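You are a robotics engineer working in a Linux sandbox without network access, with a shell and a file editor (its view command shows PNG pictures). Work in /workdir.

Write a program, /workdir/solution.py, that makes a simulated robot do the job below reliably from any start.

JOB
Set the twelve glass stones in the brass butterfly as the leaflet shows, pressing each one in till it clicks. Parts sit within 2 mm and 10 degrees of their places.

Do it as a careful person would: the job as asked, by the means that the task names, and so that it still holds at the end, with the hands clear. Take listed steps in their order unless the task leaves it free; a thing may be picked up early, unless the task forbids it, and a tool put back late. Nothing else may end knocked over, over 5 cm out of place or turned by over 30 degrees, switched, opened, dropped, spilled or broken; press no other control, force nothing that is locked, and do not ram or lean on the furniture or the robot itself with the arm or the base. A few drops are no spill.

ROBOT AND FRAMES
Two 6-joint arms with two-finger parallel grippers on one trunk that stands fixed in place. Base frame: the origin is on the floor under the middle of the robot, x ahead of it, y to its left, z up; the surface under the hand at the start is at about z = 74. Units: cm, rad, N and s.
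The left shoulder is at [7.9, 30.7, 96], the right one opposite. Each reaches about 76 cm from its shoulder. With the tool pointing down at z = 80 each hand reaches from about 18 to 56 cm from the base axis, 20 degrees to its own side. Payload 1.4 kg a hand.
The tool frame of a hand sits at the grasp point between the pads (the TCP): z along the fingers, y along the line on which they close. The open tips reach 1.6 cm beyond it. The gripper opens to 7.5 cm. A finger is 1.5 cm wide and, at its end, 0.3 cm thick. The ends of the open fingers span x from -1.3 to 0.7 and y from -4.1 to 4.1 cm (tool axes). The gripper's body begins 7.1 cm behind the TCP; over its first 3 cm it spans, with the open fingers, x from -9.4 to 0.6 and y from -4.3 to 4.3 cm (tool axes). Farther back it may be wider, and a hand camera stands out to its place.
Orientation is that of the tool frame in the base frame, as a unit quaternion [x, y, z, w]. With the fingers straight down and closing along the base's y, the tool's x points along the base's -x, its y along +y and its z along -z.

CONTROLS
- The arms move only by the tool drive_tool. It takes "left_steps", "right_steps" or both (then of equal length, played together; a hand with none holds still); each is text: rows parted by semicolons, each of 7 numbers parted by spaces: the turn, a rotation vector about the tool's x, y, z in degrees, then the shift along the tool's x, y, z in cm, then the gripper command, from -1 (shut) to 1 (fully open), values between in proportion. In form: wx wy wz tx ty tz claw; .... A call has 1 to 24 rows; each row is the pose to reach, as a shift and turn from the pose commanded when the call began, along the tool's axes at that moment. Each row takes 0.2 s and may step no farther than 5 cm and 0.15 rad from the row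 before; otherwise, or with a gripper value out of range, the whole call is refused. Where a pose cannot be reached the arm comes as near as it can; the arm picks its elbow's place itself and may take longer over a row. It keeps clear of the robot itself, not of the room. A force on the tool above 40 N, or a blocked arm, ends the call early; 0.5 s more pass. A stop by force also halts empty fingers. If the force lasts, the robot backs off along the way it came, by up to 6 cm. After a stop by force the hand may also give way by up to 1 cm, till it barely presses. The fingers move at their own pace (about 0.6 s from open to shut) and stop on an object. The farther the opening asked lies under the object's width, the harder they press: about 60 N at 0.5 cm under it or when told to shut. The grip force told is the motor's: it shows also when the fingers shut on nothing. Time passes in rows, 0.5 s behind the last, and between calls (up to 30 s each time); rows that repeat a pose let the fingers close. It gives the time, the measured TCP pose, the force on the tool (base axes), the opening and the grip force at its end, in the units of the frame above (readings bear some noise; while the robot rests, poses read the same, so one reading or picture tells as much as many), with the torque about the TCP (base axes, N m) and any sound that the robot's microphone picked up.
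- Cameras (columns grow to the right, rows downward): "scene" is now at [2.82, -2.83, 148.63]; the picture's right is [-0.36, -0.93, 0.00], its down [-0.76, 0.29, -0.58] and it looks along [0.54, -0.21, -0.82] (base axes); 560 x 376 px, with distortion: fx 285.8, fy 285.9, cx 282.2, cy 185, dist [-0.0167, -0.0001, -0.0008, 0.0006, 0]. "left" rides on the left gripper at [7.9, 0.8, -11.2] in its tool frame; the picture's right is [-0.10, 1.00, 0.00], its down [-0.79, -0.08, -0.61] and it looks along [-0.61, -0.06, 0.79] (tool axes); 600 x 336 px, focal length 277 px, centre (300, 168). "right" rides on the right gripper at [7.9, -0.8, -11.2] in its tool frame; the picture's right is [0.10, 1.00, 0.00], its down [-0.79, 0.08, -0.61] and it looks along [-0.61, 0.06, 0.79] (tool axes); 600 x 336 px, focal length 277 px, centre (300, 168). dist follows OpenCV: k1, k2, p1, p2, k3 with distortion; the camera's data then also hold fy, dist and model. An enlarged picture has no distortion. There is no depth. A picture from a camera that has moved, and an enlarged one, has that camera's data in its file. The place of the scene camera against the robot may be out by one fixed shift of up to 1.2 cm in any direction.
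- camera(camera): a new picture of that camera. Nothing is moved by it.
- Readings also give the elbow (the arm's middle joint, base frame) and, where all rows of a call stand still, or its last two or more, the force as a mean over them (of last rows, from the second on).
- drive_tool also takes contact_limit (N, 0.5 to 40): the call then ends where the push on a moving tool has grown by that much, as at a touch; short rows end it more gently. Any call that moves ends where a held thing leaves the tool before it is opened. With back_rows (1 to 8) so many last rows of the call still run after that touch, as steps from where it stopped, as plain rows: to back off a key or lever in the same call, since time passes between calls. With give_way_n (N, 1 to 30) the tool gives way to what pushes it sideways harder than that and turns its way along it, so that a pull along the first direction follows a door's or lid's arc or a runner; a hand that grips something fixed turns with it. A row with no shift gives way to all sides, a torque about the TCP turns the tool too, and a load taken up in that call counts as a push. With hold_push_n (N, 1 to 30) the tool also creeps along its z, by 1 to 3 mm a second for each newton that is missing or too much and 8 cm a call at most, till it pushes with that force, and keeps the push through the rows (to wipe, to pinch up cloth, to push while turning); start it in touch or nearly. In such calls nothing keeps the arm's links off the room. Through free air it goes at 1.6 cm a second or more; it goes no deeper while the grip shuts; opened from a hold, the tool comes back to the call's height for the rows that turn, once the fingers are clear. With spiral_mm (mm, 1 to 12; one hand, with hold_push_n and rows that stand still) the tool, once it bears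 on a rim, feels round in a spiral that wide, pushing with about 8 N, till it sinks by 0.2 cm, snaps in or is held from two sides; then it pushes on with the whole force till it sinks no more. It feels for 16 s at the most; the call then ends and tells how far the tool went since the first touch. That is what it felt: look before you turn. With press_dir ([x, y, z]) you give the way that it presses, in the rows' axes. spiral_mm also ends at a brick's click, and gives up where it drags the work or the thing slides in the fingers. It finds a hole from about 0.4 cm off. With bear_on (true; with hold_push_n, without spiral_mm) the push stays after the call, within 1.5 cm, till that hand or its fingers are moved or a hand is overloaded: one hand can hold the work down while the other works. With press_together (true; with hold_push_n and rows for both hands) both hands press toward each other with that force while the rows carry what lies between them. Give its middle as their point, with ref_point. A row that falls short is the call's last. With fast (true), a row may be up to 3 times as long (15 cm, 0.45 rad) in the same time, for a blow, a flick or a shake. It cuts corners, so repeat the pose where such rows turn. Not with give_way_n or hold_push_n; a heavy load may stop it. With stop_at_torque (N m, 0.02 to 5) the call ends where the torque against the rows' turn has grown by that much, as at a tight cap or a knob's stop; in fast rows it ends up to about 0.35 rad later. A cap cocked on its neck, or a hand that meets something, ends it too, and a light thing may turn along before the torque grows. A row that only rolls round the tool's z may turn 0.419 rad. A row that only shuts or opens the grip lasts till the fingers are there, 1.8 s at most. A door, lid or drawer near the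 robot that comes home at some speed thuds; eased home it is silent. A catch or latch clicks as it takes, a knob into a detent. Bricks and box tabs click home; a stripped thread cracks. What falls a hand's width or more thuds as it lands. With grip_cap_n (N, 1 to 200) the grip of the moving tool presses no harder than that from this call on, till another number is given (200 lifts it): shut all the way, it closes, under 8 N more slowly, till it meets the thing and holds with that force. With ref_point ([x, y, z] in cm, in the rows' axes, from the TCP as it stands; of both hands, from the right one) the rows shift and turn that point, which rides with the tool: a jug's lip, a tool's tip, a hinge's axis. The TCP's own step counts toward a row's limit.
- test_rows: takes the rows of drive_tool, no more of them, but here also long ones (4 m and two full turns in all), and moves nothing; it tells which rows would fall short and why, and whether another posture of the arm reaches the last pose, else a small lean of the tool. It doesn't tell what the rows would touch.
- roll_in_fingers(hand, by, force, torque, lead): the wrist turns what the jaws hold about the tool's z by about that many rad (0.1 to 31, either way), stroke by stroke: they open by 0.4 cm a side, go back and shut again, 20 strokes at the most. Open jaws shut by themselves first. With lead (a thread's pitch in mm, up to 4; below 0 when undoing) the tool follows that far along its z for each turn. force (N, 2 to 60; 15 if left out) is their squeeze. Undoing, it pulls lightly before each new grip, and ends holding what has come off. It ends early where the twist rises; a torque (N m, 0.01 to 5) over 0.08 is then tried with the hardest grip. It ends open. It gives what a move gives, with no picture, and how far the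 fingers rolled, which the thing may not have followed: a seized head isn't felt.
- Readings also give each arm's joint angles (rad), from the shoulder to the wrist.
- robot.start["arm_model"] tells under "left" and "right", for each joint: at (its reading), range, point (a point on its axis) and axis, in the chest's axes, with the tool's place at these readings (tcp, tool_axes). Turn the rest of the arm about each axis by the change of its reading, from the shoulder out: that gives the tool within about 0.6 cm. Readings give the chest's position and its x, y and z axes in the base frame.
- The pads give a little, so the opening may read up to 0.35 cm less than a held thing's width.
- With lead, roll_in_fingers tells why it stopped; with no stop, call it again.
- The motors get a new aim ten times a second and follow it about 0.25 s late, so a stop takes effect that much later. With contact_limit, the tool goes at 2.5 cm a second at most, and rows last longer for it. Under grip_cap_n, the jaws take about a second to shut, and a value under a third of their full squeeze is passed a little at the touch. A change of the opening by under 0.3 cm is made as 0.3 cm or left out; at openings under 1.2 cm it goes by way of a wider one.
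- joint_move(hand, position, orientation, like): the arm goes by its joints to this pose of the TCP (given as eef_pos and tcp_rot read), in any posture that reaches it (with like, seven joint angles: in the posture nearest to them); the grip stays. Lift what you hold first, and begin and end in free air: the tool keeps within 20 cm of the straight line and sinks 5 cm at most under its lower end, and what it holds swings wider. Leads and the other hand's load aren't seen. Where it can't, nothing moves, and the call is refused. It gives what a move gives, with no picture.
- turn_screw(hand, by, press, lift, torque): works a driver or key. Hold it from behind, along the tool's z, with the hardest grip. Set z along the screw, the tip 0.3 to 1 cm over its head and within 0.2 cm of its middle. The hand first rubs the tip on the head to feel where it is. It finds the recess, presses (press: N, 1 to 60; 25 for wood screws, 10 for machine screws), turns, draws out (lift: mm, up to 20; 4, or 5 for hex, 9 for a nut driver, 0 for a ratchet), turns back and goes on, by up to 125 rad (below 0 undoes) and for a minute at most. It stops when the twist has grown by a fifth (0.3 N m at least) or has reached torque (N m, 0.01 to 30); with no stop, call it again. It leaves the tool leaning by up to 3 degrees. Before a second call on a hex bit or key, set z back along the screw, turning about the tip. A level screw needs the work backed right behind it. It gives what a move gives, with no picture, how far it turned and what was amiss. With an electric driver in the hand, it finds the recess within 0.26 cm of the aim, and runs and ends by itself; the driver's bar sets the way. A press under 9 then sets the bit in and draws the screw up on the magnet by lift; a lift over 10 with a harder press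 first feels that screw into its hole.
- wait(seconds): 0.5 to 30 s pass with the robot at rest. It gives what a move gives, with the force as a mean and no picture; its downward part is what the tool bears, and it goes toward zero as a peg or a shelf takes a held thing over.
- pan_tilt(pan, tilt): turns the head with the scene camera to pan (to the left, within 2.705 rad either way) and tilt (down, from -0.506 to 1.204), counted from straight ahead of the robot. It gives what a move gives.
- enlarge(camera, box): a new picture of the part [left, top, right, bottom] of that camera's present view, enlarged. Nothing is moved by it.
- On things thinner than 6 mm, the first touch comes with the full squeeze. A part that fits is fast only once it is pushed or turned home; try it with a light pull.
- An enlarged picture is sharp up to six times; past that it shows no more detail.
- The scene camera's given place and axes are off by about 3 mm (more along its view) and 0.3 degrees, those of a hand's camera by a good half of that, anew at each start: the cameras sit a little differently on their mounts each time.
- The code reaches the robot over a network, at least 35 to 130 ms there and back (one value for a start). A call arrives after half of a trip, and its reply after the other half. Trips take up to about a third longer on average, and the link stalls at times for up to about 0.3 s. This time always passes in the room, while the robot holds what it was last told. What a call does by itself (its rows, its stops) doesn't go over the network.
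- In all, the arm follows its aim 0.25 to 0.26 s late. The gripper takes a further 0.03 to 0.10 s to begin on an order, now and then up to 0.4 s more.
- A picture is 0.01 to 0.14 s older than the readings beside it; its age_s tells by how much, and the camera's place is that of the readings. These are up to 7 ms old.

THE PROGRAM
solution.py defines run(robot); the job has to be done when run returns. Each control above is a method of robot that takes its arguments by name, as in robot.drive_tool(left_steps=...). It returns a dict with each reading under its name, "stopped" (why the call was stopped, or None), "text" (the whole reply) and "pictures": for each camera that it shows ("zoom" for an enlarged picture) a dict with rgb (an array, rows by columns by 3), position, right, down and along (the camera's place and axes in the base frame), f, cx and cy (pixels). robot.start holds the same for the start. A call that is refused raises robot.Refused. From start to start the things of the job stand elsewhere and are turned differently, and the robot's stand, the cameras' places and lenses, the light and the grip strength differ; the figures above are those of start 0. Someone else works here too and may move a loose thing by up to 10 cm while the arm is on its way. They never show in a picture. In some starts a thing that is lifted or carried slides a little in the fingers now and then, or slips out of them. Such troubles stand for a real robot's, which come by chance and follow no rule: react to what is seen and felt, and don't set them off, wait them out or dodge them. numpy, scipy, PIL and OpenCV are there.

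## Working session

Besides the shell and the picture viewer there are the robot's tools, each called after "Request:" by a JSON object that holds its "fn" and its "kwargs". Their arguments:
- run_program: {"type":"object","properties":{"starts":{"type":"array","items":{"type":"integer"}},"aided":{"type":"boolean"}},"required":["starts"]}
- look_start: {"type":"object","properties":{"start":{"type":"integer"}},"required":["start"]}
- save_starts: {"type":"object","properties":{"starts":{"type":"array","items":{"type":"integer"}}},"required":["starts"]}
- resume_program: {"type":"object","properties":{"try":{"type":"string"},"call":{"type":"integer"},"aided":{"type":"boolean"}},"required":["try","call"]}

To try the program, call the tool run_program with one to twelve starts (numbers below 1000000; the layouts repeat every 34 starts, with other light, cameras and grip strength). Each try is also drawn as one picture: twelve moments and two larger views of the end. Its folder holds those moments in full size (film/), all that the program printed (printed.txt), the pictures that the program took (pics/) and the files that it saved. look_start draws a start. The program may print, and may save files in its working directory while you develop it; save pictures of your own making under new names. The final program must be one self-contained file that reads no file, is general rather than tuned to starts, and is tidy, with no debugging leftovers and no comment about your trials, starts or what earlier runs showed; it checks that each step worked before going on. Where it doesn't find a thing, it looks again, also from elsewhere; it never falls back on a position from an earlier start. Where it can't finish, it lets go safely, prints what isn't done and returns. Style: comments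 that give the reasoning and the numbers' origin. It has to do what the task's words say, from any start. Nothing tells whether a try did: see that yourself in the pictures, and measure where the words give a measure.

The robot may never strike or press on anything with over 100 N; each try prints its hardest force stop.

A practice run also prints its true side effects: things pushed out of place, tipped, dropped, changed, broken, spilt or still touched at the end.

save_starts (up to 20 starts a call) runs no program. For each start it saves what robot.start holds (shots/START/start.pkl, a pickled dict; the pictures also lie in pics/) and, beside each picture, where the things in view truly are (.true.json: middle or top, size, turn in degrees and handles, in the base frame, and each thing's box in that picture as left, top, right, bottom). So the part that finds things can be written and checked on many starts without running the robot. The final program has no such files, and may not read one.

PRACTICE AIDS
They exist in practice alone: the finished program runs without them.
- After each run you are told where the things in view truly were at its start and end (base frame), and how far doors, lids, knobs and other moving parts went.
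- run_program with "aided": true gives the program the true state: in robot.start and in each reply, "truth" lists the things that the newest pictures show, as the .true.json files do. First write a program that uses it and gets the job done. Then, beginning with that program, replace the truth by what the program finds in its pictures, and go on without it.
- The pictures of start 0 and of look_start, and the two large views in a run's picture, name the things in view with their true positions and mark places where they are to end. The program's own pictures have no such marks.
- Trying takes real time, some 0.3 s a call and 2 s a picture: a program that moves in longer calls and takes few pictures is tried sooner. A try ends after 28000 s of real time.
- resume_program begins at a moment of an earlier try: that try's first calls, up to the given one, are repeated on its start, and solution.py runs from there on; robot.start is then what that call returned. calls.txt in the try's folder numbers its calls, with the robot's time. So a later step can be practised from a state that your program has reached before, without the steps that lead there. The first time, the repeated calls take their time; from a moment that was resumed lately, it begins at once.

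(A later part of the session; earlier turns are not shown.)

View /workdir/v/sc0.png

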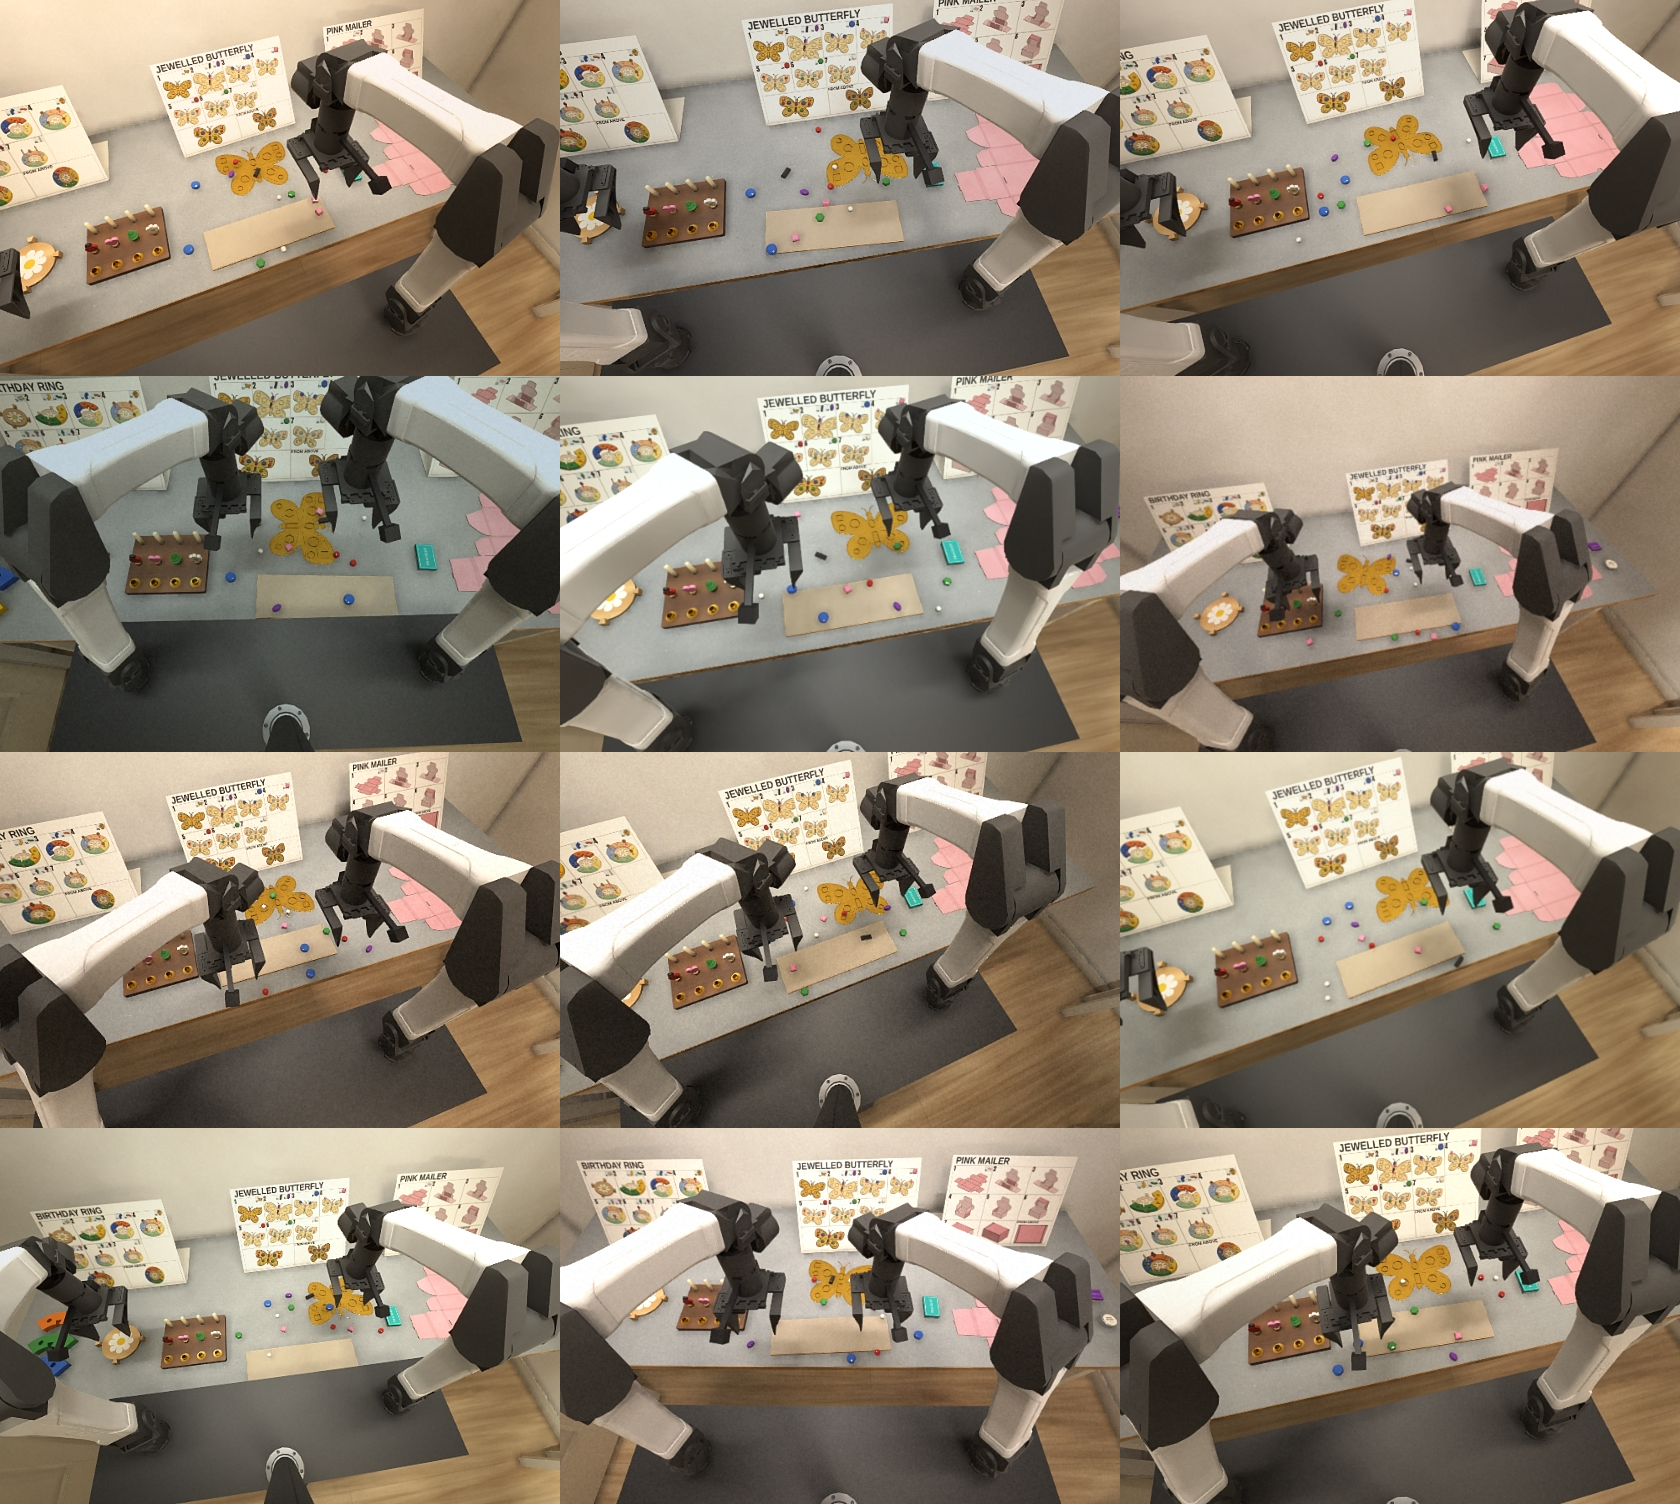

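```bash
cd /workdir; cat > solution.py <<'EOF'
import numpy as np, pickle
def run(robot):
    s=robot.start
    print(s.keys())
    print(s.get('truth'))
    for box in ([145,30,305,160],[150,60,230,120],[215,35,295,95],[160,95,240,155],[215,75,295,150],[205,135,295,200],[175,235,275,275],[270,180,330,222]):
        r=robot.enlarge(camera='scene',box=box)
        print({k:v for k,v in r.items() if k!='pictures' and k!='truth'})
        print({k:(v if k!='rgb' else v.shape) for k,v in r['pictures']['zoom'].items()})
    r=robot.enlarge(camera='right',box=[240,130,390,240])
    print({k:(v if k!='rgb' else v.shape) for k,v in r['pictures']['zoom'].items()})
    r=robot.drive_tool(right_steps='0 0 0 0 0 0 1;0 0 0 0 0 1 1')
    print({k:v for k,v in r.items() if k!='pictures'}, r['pictures'].keys())
    r=robot.test_rows(right_steps='0 0 0 -20 0 20 1;0 0 0 -30 0 25 1;0 0 0 -35 0 25 1;0 0 0 -40 0 25 1')
    print(r)
    r=robot.wait(seconds=0.5)
    print(r)
EOF
```

```text
(no output)
```

Request:
{"fn": "run_program", "kwargs": {"starts": [0], "aided": true}}

```text
start 0: the program ran to its end; ended at 3 s after 12 calls; force stops 0; side effects: none; picture: runs/003_start0/film.png
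truly, at the start (base frame, cm): brass butterfly middle [63.3, -16.1, 74.3], turned -91.0 degrees; oval purple stone middle [62.9, -7.9, 74.9], turned 46.0 degrees; long black stone middle [60.3, -15.9, 75.4], turned 51.0 degrees; large round blue stone middle [41.9, 9.9, 74.7], turned 93.0 degrees; large round blue stone middle [62.9, 3.9, 74.7], turned 162.0 degrees; square pink stone middle [43.9, -29.1, 75.5], turned -11.0 degrees; square pink stone middle [39.7, -28.5, 75.5], turned 105.0 degrees; medium round red stone middle [67.2, -10.6, 75.3], turned 22.0 degrees; medium round red stone middle [53.6, -37.5, 74.7], turned 20.0 degrees; six-sided green stone middle [31.2, -7.4, 74.7], turned -92.0 degrees; six-sided green stone middle [48.8, -23.4, 74.7], turned 99.0 degrees; small round white stone middle [32.6, -14.6, 74.7], turned -93.0 degrees; small round white stone middle [48.9, -19.3, 74.7], turned 40.0 degrees; brass candle holder middle [43.7, 33.4, 75.6], turned -90.0 degrees; brass candle holder middle [43.7, 28.1, 75.6], turned -90.0 degrees; ladybird figure middle [49.7, 33.4, 77.4], turned -90.0 degrees
truly, at the end (base frame, cm): brass butterfly middle [63.3, -16.1, 74.3], turned -91.0 degrees; oval purple stone middle [62.9, -7.9, 74.9], turned 46.0 degrees; long black stone middle [60.3, -15.9, 75.4], turned 51.0 degrees; large round blue stone middle [41.9, 9.9, 74.7], turned 93.0 degrees; large round blue stone middle [62.9, 3.9, 74.7], turned 162.0 degrees; square pink stone middle [43.9, -29.1, 75.5], turned -11.0 degrees; square pink stone middle [39.7, -28.5, 75.5], turned 105.0 degrees; medium round red stone middle [67.2, -10.6, 75.3], turned 22.0 degrees; six-sided green stone middle [31.2, -7.4, 74.7], turned -92.0 degrees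; six-sided green stone middle [48.8, -23.4, 74.7], turned 99.0 degrees; small round white stone middle [32.6, -14.6, 74.7], turned -93.0 degrees; small round white stone middle [48.9, -19.3, 74.7], turned 40.0 degrees; brass candle holder middle [43.7, 33.4, 75.6], turned -90.0 degrees; brass candle holder middle [43.7, 28.1, 75.6], turned -90.0 degrees; ladybird figure middle [49.7, 33.4, 77.4], turned -90.0 degrees; heart figure middle [49.7, 28.1, 76.8], turned -90.0 degrees
9, 1.445, 1.564, 0.185], 'right_elbow': [10.81, -29.12, 122.21], 'chest position': [-0.0, -0.0, 96.0], 'chest axes': [[1.0, 0.0, 0.0], [0.0, 1.0, 0.0], [0.0, 0.0, 1.0]], 'head pan, tilt': [-0.365, 0.953], 'truth': [{'name': 'brass butterfly', 'centre': [63.3, -16.1, 74.3], 'size': [24.3, 18.8, 0.8], 'yaw': -91.0, 'tilt': 0, 'foot_top_z': [73.9, 74.8]}, {'name': 'oval purple stone', 'centre': [62.9, -7.9, 74.9], 'size': [1.6, 2.6, 1.4], 'yaw': 46.0, 'tilt': 13, 'foot_top_z': [73.9, 76.0]}, {'name': 'long black stone', 'centre': [60.3, -15.9, 75.4], 'size': [1.3, 3.4, 1.4], 'yaw': 51.0, 'tilt': 0, 'foot_top_z': [74.7, 76.1]}, {'name': 'large round blue stone', 'centre': [41.9, 9.9, 74.7], 'size': [2.8, 2.8, 1.4], 'yaw': 93.0, 'tilt': 0, 'foot_top_z': [74.0, 75.4]}, {'name': 'large round blue stone', 'centre': [62.9, 3.9, 74.7], 'size': [2.8, 2.8, 1.4], 'yaw': 162.0, 'tilt': 0, 'foot_top_z': [74.0, 75.4]}, {'name': 'square pink stone', 'centre': [43.9, -29.1, 75.5], 'size': [1.8, 1.8, 1.4], 'yaw': -11.0, 'tilt': 0, 'foot_top_z': [74.8, 76.2]}, {'name': 'square pink stone', 'centre': [39.7, -28.5, 75.5], 'size': [1.8, 1.8, 1.4], 'yaw': 105.0, 'tilt': 0, 'foot_top_z': [74.8, 76.2]}, {'name': 'medium round red stone', 'centre': [67.2, -10.6, 75.3], 'size': [1.8, 1.8, 1.4], 'yaw': 22.0, 'tilt': 21, 'foot_top_z':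 [74.3, 76.3]}, {'name': 'medium round red stone', 'centre': [53.6, -37.5, 74.7], 'size': [1.8, 1.8, 1.4], 'yaw': 20.0, 'tilt': 0, 'foot_top_z': [74.0, 75.4]}, {'name': 'six-sided green stone', 'centre': [31.2, -7.4, 74.7], 'size': [2.5, 2.2, 1.4], 'yaw': -92.0, 'tilt': 0, 'foot_top_z': [74.0, 75.4]}, {'name': 'six-sided green stone', 'centre': [48.8, -23.4, 74.7], 'size': [2.5, 2.2, 1.4], 'yaw': 99.0, 'tilt': 0, 'foot_top_z': [74.0, 75.4]}, {'name': 'small round white stone', 'centre': [32.6, -14.6, 74.7], 'size': [1.4, 1.4, 1.4], 'yaw': -93.0, 'tilt': 90, 'foot_top_z': [73.9, 75.5]}, {'name': 'small round white stone', 'centre': [48.9, -19.3, 74.7], 'size': [1.4, 1.4, 1.4], 'yaw': 40.0, 'tilt': 0, 'foot_top_z': [74.0, 75.4]}, {'name': 'brass candle holder', 'centre': [43.7, 33.4, 75.6], 'size': [2.8, 2.8, 2.4], 'yaw': -90.0, 'tilt': 0, 'foot_top_z': [74.4, 76.8]}, {'name': 'brass candle holder', 'centre': [43.7, 28.1, 75.6], 'size': [2.8, 2.8, 2.4], 'yaw': -90.0, 'tilt': 0, 'foot_top_z': [74.4, 76.8]}, {'name': 'ladybird figure', 'centre': [49.7, 33.4, 77.4], 'size': [3.0, 1.6, 6.0], 'yaw': -90.0, 'tilt': 0, 'foot_top_z': [74.4, 80.4]}], 'pictures': {}}
```

```bash
cd /workdir; ls -R runs/003_start0; cat runs/003_start0/calls.txt; cut -c1-900 runs/003_start0/printed.txt
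```

```text
runs/003_start0:
calls.txt
film
film.png
pics
printed.txt
solution.py

runs/003_start0/film:
00_0s.png
01_0s.png
02_0s.png
03_0s.png
04_0s.png
05_0s.png
06_3s.png
07_3s.png
08_3s.png
09_3s.png
10_3s.png
11_3s.png

runs/003_start0/pics:
000_left.json
000_left.png
000_right.json
000_right.png
000_scene.json
000_scene.png
001_zoom.json
001_zoom.png
002_zoom.json
002_zoom.png
003_zoom.json
003_zoom.png
004_zoom.json
004_zoom.png
005_zoom.json
005_zoom.png
006_zoom.json
006_zoom.png
007_zoom.json
007_zoom.png
008_zoom.json
008_zoom.png
009_zoom.json
009_zoom.png
1 0.1 s enlarge
2 0.2 s enlarge
3 0.3 s enlarge
4 0.4 s enlarge
5 0.5 s enlarge
6 0.6 s enlarge
7 0.7 s enlarge
8 0.7 s enlarge
9 0.8 s enlarge
10 1.9 s drive_tool
11 1.9 s test_rows
12 3.0 s wait
dict_keys(['stopped', 'text', 'time_s', 'left_eef_pos', 'left_tcp_rot', 'left_force', 'left_wrist_torque', 'left_grip_width', 'left_finger_force', 'left_joint angles', 'left_elbow', 'right_eef_pos', 'right_tcp_rot', 'right_force', 'right_wrist_torque', 'right_grip_width', 'right_finger_force', 'right_joint angles', 'right_elbow', 'chest position', 'chest axes', 'head pan, tilt', 'truth', 'pictures', 'arm_model'])
[{'name': 'brass butterfly', 'centre': [63.3, -16.1, 74.3], 'size': [24.3, 18.8, 0.8], 'yaw': -91.0, 'tilt': 0, 'foot_top_z': [73.9, 74.8]}, {'name': 'oval purple stone', 'centre': [62.9, -7.9, 74.9], 'size': [1.6, 2.6, 1.4], 'yaw': 46.0, 'tilt': 13, 'foot_top_z': [73.9, 76.0]}, {'name': 'long black stone', 'centre': [60.3, -15.9, 75.4], 'size': [1.3, 3.4, 1.4], 'yaw': 51.0, 'tilt': 0, 'foot_top_z': [74.7, 76.1]}, {'name': 'large round blue stone', 'centre': [41.9, 9.9, 74.7], 'size': [2.8, 2.8, 1.4], 'yaw': 93.0, 'tilt': 0, 'foot_top_z': [74.0, 75.4]}, {'name': 'large round blue stone', 'centre': [62.9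, 3.9, 74.7], 'size': [2.8, 2.8, 1.4], 'yaw': 162.0, 'tilt': 0, 'foot_top_z': [74.0, 75.4]}, {'name': 'square pink stone', 'centre': [43.9, -29.1, 75.5], 'size': [1.8, 1.8, 1.4], 'yaw': -11.0, 'tilt': 0, 'foot_top_z': [74.8, 76.2]}, {'name': 'square pink stone', 'centre': [39.7, -28.5, 75.
{'stopped': None, 'text': '2.86 times; it has an f, cx and cy of its own', '2.86 times; it has an f, cx and cy of its own': ''}
{'position': array([  2.82,  -2.83, 148.63]), 'right': array([-0.3564, -0.9343,  0.    ]), 'down': array([-0.762 ,  0.2907, -0.5786]), 'along': array([ 0.5406, -0.2062, -0.8156]), 'f': 817.6, 'cx': 445.4, 'cy': 446.8, 'age_s': 0.04, 'rgb': (375, 560, 3)}
{'stopped': None, 'text': '6.19 times; it has an f, cx and cy of its own', '6.19 times; it has an f, cx and cy of its own': ''}
{'position': array([  2.82,  -2.83, 148.63]), 'right': array([-0.3563, -0.9344,  0.    ]), 'down': array([-0.7621,  0.2906, -0.5786]), 'along': array([ 0.5406, -0.2062, -0.8156]), 'f': 1769.7, 'cx': 854.0, 'cy': 778.3, 'age_s': 0.05, 'rgb': (375, 560, 3)}
{'stopped': None, 'text': '6.19 times; it has an f, cx and cy of its own', '6.19 times; it has an f, cx and cy of its own': ''}
{'position': array([  2.82,  -2.82, 148.63]), 'right': array([-0.3564, -0.9344,  0.    ]), 'down': array([-0.7621,  0.2906, -0.5786]), 'along': array([ 0.5406, -0.2062, -0.8156]), 'f': 1769.7, 'cx': 449.5, 'cy': 932.8, 'age_s': 0.051, 'rgb': (375, 560, 3)}
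{'stopped': None, 'text': '6.22 times; it has an f, cx and cy of its own', '6.22 times; it has an f, cx and cy of its own': ''}
{'position': array([  2.82,  -2.83, 148.63]), 'right': array([-0.3564, -0.9343,  0.    ]), 'down': array([-0.7621,  0.2907, -0.5786]), 'along': array([ 0.5406, -0.2062, -0.8156]), 'f': 1777.0, 'cx': 793.1, 'cy': 561.8, 'age_s': 0.041, 'rgb': (375, 560, 3)}
{'stopped': None, 'text': '4.99 times; it has an f, cx and cy of its own', '4.99 times; it has an f, cx and cy of its own': ''}
{'position': array([  2.82,  -2.83, 148.63]), 'right': array([-0.3564, -0.9343,  0.    ]), 'down': array([-0.7621,  0.2907, -0.5786]), 'along': array([ 0.5406, -0.2062, -0.8156]), 'f': 1425.2, 'cx': 416.1, 'cy': 550.0, 'age_s': 0.051, 'rgb': (375, 560, 3)}
{'stopped': None, 'text': '5.76 times; it has an f, cx and cy of its own', '5.76 times; it has an f, cx and cy of its own': ''}
{'position': array([  2.82,  -2.83, 148.63]), 'right': array([-0.3564, -0.9343,  0.    ]), 'down': array([-0.7621,  0.2907, -0.5786]), 'along': array([ 0.5406, -0.2062, -0.8156]), 'f': 1646.8, 'cx': 466.0, 'cy': 288.5, 'age_s': 0.042, 'rgb': (375, 560, 3)}
{'stopped': None, 'text': '5.57 times; it has an f, cx and cy of its own', '5.57 times; it has an f, cx and cy of its own': ''}
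{'position': array([  2.82,  -2.83, 148.63]), 'right': array([-0.3564, -0.9343,  0.    ]), 'down': array([-0.7621,  0.2907, -0.5786]), 'along': array([ 0.5406, -0.2062, -0.8156]), 'f': 1591.2, 'cx': 600.0, 'cy': -203.3, 'age_s': 0.032, 'rgb': (375, 560, 3)}
{'stopped': None, 'text': '8.93 times; it has an f, cx and cy of its own', '8.93 times; it has an f, cx and cy of its own': ''}
{'position': array([  2.82,  -2.83, 148.63]), 'right': array([-0.3564, -0.9343,  0.    ]), 'down': array([-0.762 ,  0.2907, -0.5786]), 'along': array([ 0.5406, -0.2062, -0.8156]), 'f': 2552.3, 'cx': 121.0, 'cy': 44.8, 'age_s': 0.022, 'rgb': (375, 560, 3)}
{'position': array([ 23.1 , -25.23, 113.37]), 'right': array([-0.0987,  0.9951,  0.0075]), 'down': array([0.7866, 0.0734, 0.6131]), 'along': array([ 0.6095,  0.0663, -0.79  ]), 'f': 845.7, 'cx': 254.2, 'cy': 116.1, 'age_s': 0.031, 'rgb': (336, 600, 3)}
{'stopped': None, 'text': "time_s: 1.9\nleft_eef_pos: [29.54, 40.4, 95.07]\nleft_tcp_rot: [-0.003, 1.0, 0.004, -0.006]\nleft_force: [-0.6, -0.2, -0.1]\nleft_wrist_torque: [0.01, -0.01, 0.02]\nleft_grip_width: 7.49\nleft_finger_force: 0.0\nleft_joint angles: [-0.351, 0.113, 0.0, 1.824, 1.213, 1.583, -0.346]\nleft_elbow: [10.7, 31.7, 122.19]\nright_eef_pos: [30.93, -24.42, 101.02]\nright_tcp_rot: [0.0, 1.0, 0.003, -0.003]\nright_force: [2.2, 1.2, 1.5]\nright_wrist_torque: [0.01, 0.08, -0.02]\nright_grip_width: 7.49\nright_finger_force: 0.1\nright_joint angles: [0.183, 0.11, 0.0, 1.59, 1.445, 1.564, 0.185]\nright_elbow: [10.81, -29.12, 122.21]\nright joints allow a turn about the tool's z of: [1.92, -2.269]\nchest position: [-0.0, -0.0, 96.0]\nchest axes: [[1.0, 0.0, 0.0], [0.0, 1.0, 0.0], [0.0, 0.0, 1.0]]\nhead pan, tilt: [-0.365, 0.953]", 'time_s': 1.9, 'left_eef_pos': [29.54, 40.4, 95.07
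{'stopped': None, 'text': "right hand would fall short: row 2, 3, 4 (row 2: the arm can't take that pose from this posture; short by 7.3 cm and 0.0 rad; no clear posture reaches the last pose from here)", 'right hand would fall short': "row 2, 3, 4 (row 2: the arm can't take that pose from this posture; short by 7.3 cm and 0.0 rad; no clear posture reaches the last pose from here)", 'truth': [{'name': 'brass butterfly', 'centre': [63.3, -16.1, 74.3], 'size': [24.3, 18.8, 0.8], 'yaw': -91.0, 'tilt': 0, 'foot_top_z': [73.9, 74.8]}, {'name': 'oval purple stone', 'centre': [62.9, -7.9, 74.9], 'size': [1.6, 2.6, 1.4], 'yaw': 46.0, 'tilt': 13, 'foot_top_z': [73.9, 76.0]}, {'name': 'long black stone', 'centre': [60.3, -15.9, 75.4], 'size': [1.3, 3.4, 1.4], 'yaw': 51.0, 'tilt': 0, 'foot_top_z': [74.7, 76.1]}, {'name': 'large round blue stone', 'centre': [41.9, 9.9, 74.7], 'size': [2.8, 2.8, 1.4]
{'stopped': None, 'text': 'time_s: 3.0\nleft_eef_pos: [29.54, 40.4, 95.07]\nleft_tcp_rot: [-0.003, 1.0, 0.004, -0.006]\nleft_force: [-0.2, 0.0, 0.3]\nleft_mean force: [-0.09, 0.03, -0.05]\nleft_wrist_torque: [0.01, 0.0, 0.03]\nleft_grip_width: 7.49\nleft_finger_force: 0.1\nleft_joint angles: [-0.351, 0.113, 0.0, 1.824, 1.213, 1.583, -0.346]\nleft_elbow: [10.7, 31.7, 122.19]\nright_eef_pos: [30.92, -24.41, 101.02]\nright_tcp_rot: [0.0, 1.0, 0.003, -0.003]\nright_force: [2.9, 1.0, 1.9]\nright_mean force: [2.22, 0.23, 1.34]\nright_wrist_torque: [-0.03, 0.04, -0.02]\nright_grip_width: 7.49\nright_finger_force: 0.1\nright_joint angles: [0.183, 0.11, 0.0, 1.59, 1.445, 1.564, 0.185]\nright_elbow: [10.81, -29.12, 122.21]\nchest position: [-0.0, -0.0, 96.0]\nchest axes: [[1.0, 0.0, 0.0], [0.0, 1.0, 0.0], [0.0, 0.0, 1.0]]\nhead pan, tilt: [-0.365, 0.953]', 'time_s': 3.0, 'left_eef_pos': [29.54, 40
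```

View /workdir/runs/003_start0/film.png

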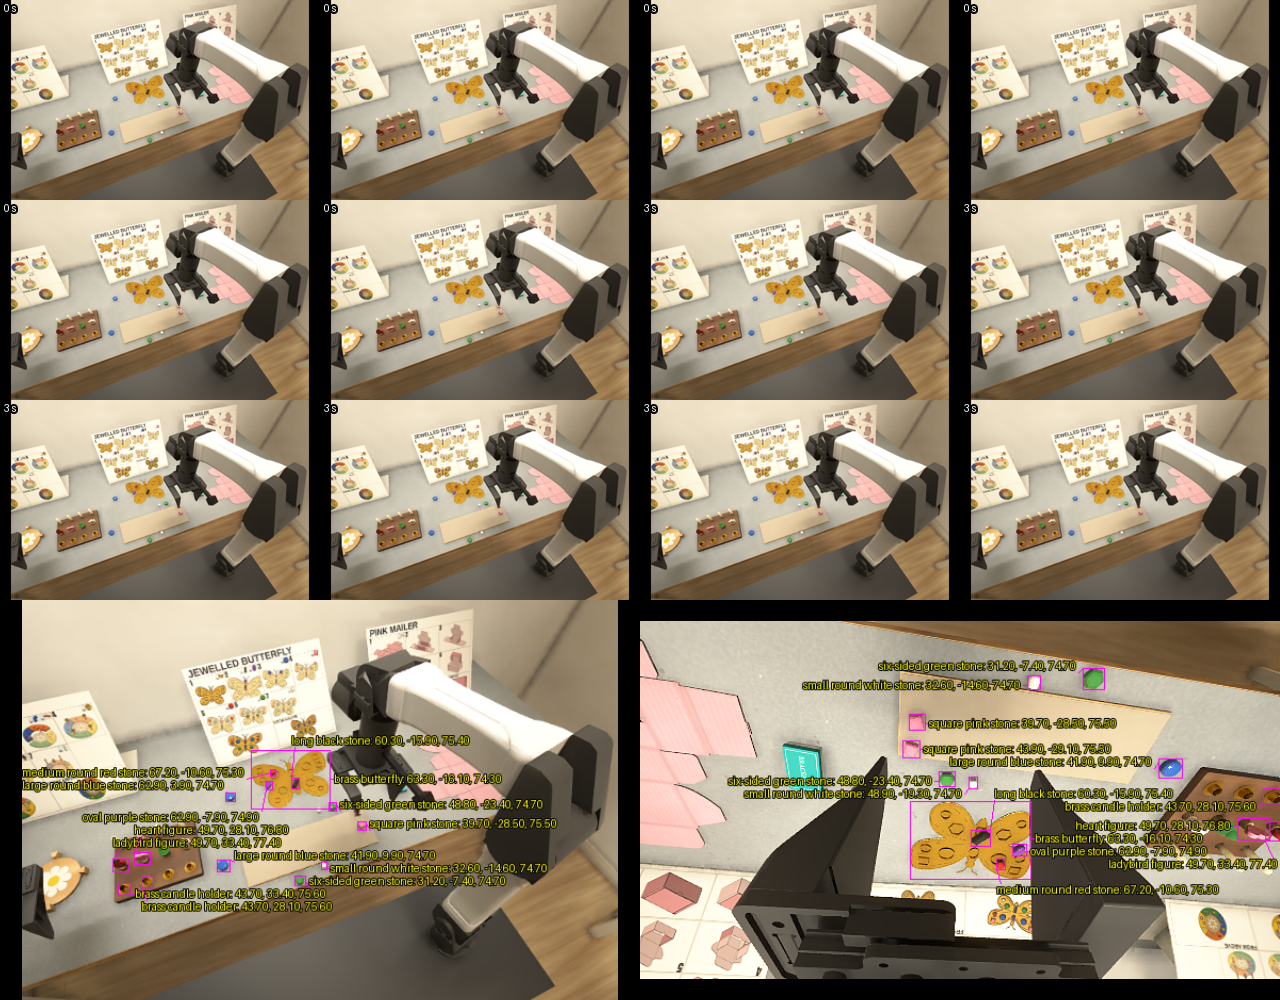

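```bash
cd /workdir; cat > mont.py <<'EOF'
import sys
from PIL import Image, ImageDraw
def mont(files,out,cols=3,scale=1.0):
    ims=[Image.open(f).convert('RGB') for f in files]
    w=int(max(i.width for i in ims)*scale);h=int(max(i.height for i in ims)*scale)
    rows=(len(ims)+cols-1)//cols
    W=Image.new('RGB',(w*cols,h*rows))
    for k,(i,f) in enumerate(zip(ims,files)):
        i=i.resize((int(i.width*scale),int(i.height*scale)),Image.LANCZOS)
        ImageDraw.Draw(i).text((2,2),f.split('/')[-1],fill=(255,0,0))
        W.paste(i,((k%cols)*w,(k//cols)*h))
    W.save(out)
if __name__=='__main__':
    mont(sys.argv[4:],sys.argv[1],int(sys.argv[2]),float(sys.argv[3]))
EOF
python3 mont.py v/a.png 3 1.1 runs/003_start0/pics/00[1-9]_zoom.png
```

```text
(no output)
```

View /workdir/v/a.png

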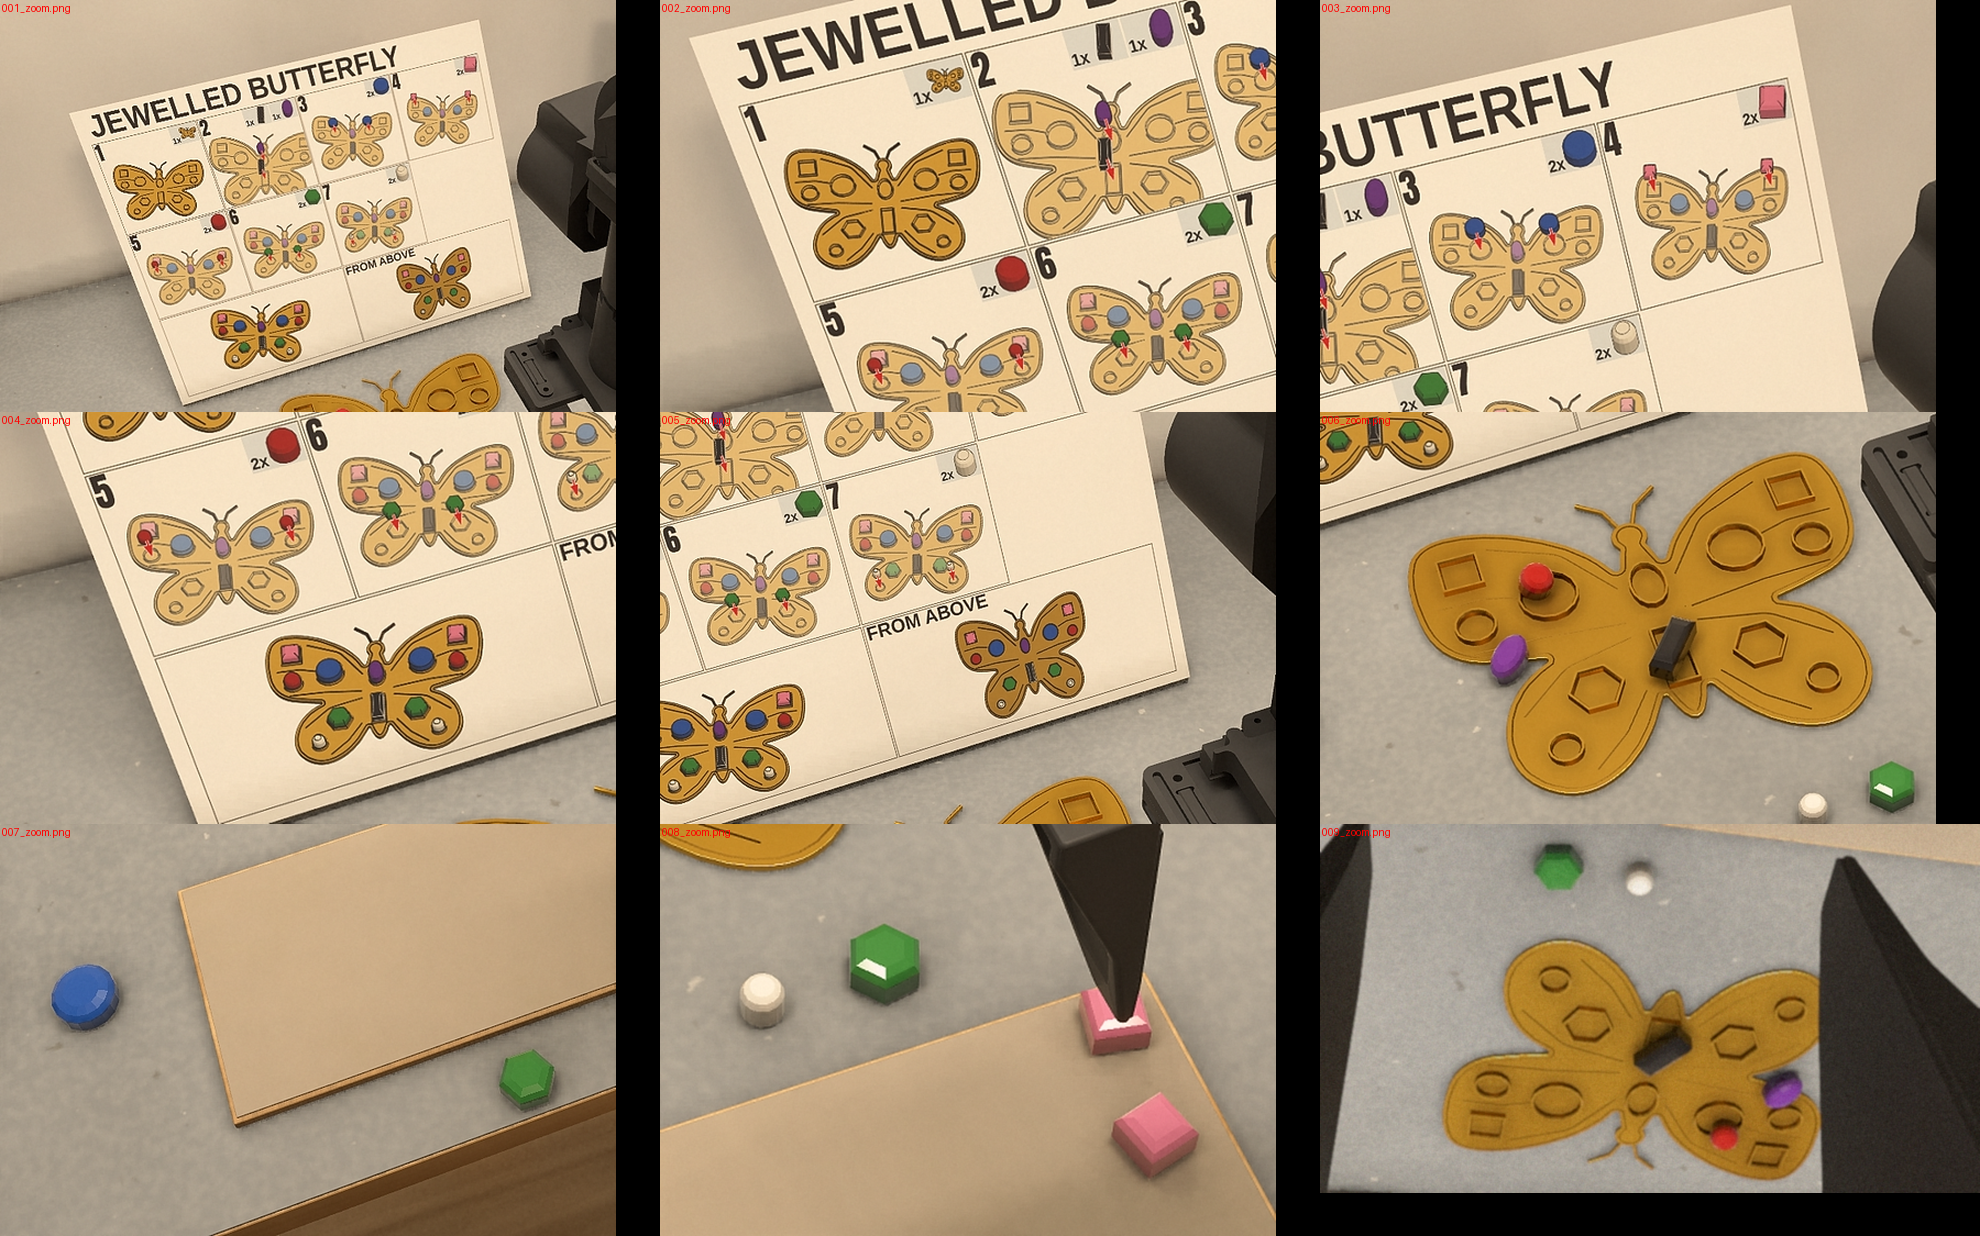

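```bash
cd /workdir; python3 - <<'EOF'
import pickle,numpy as np
np.set_printoptions(precision=2,suppress=True,linewidth=160)
for s in [0,1,3,5,9,10,22,26]:
    S=pickle.load(open(f'shots/{s}/start.pkl','rb'))
    print(s,S['chest position'],S['head pan, tilt'],S['left_eef_pos'],S['right_eef_pos'])
    for c,p in S['pictures'].items(): print('  ',c,p['position'],p['f'],p['cx'],p['cy'],p['rgb'].shape,p.get('dist'))
    m=S['arm_model']['right']; P=np.array(m['point']); print('  ',P[0],np.linalg.norm(P[3]-P[1]),np.linalg.norm(P[4]-P[3]),m['at'])
EOF
python3 mont.py v/a.png 4 0.8 shots/{1,2,3,5,7,9,10,14,19,22,26,27}/pics/000_right.png
```

```text
0 [-0.0, -0.0, 96.0] [-0.365, 0.953] [29.55, 40.4, 95.07] [30.92, -24.39, 102.09]
   scene [  2.82  -2.83 148.63] 285.8 282.2 185.0 (376, 560, 3) [-0.02 -0.   -0.    0.    0.  ]
   right [ 23.09 -25.23 113.37] 276.9 300.0 168.0 (336, 600, 3) None
   left [ 21.76  40.98 106.5 ] 276.9 300.0 168.0 (336, 600, 3) None
   [  6.   -30.    -4.09] 26.39984280256229 25.228246074588697 [0.1857, 0.11048, 0.0, 1.54601, 1.48283, 1.56347, 0.18466]
1 [-0.01, 0.01, 95.98] [-0.162, 1.084] [29.05, 41.94, 95.32] [28.82, -16.9, 98.62]
   scene [  2.29  -1.14 147.65] 289.4 282.2 185.0 (376, 560, 3) [-0.02 -0.   -0.    0.    0.  ]
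   right [ 20.91 -17.88 109.85] 276.9 300.0 168.0 (336, 600, 3) None
   left [ 21.05  42.72 106.61] 276.9 300.0 168.0 (336, 600, 3) None
   [  6.   -30.    -4.09] 26.39938446252109 25.226519775823217 [0.44366, 0.10664, 0.0, 1.68826, 1.33884, 1.56172, 0.44314]
3 [-0.0, -0.02, 96.0] [-0.03, 1.147] [32.08, 9.99, 95.34] [30.35, -13.77, 100.23]
   scene [  1.88  -0.19 147.24] 293.3 282.2 185.0 (376, 560, 3) [-0.02 -0.   -0.    0.    0.  ]
   right [ 22.42 -14.62 111.51] 276.9 300.0 168.0 (336, 600, 3) None
   left [ 24.16  10.77 106.6 ] 276.9 300.0 168.0 (336, 600, 3) None
   [  6.   -30.    -4.09] 26.396520604049314 25.22232741045124 [0.50946, 0.22166, 0.0, 1.48964, 1.42506, 1.56137, 0.50807]
5 [-0.0, 0.01, 96.0] [-0.19, 0.918] [34.5, 19.36, 95.38] [35.46, -17.13, 95.3]
   scene [  3.43  -1.55 148.92] 225.2 282.2 185.0 (376, 560, 3) [-0.02 -0.   -0.    0.    0.  ]
   right [ 27.5  -18.02 106.55] 276.9 300.0 168.0 (336, 600, 3) None
   left [ 26.58  20.15 106.67] 276.9 300.0 168.0 (336, 600, 3) None
   [  6.   -30.    -4.09] 26.40172342859458 25.225499003984044 [0.36059, 0.34907, 0.0, 1.52105, 1.27008, 1.56347, 0.35814]
9 [0.0, 0.0, 96.01] [-0.134, 1.077] [30.16, 39.49, 95.17] [31.39, -23.31, 95.34]
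   scene [  2.38  -0.94 147.71] 228.7 282.2 185.0 (376, 560, 3) [-0.02 -0.   -0.    0.    0.  ]
   right [ 23.68 -24.09 106.75] 276.9 300.0 168.0 (336, 600, 3) None
   left [ 22.34  40.11 106.5 ] 276.9 300.0 168.0 (336, 600, 3) None
   [  6.   -30.    -4.09] 26.39988257549643 25.228993241903257 [0.2166, 0.14835, 0.0, 1.77622, 1.23482, 1.56259, 0.21572]
10 [-0.01, -0.01, 96.0] [0.003, 1.03] [28.77, 16.86, 99.2] [32.09, -8.68, 95.27]
   scene [  2.79   0.03 148.04] 266.9 282.2 185.0 (376, 560, 3) [-0.02 -0.   -0.    0.    0.  ]
   right [ 24.28  -9.64 106.56] 276.9 300.0 168.0 (336, 600, 3) None
   left [ 20.81  17.8  110.51] 276.9 300.0 168.0 (336, 600, 3) None
   [  6.   -30.    -4.09] 26.399106045470557 25.220864378525963 [0.60633, 0.38554, 0.0, 1.47253, 1.27968, 1.56085, 0.60057]
22 [-0.0, 0.0, 96.0] [-0.456, 1.077] [26.8, 4.56, 100.63] [31.72, -29.33, 95.2]
   scene [  1.72  -3.08 147.7 ] 270.3 282.2 185.0 (376, 560, 3) [-0.02 -0.   -0.    0.    0.  ]
   right [ 23.72 -30.18 106.45] 276.9 300.0 168.0 (336, 600, 3) None
   left [ 18.98   5.59 111.98] 276.9 300.0 168.0 (336, 600, 3) None
   [  6.   -30.    -4.09] 26.39655469943 25.21990087212874 [0.01885, 0.1124, 0.0, 1.81671, 1.20655, 1.56259, 0.01833]
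26 [-0.01, -0.01, 95.99] [0.166, 0.84] [26.03, 8.71, 99.71] [25.77, -46.8, 101.76]
   scene [  3.96   1.43 149.58] 243.9 282.2 185.0 (376, 560, 3) [-0.02 -0.   -0.    0.    0.  ]
   right [ 17.92 -47.32 113.06] 276.9 300.0 168.0 (336, 600, 3) None
   left [ 18.01   9.47 110.97] 276.9 300.0 168.0 (336, 600, 3) None
   [  6.   -30.    -4.09] 26.402009393226113 25.227530596552647 [-0.59812, 0.08343, 0.0, 1.5893, 1.45752, 1.58685, -0.59463]
```

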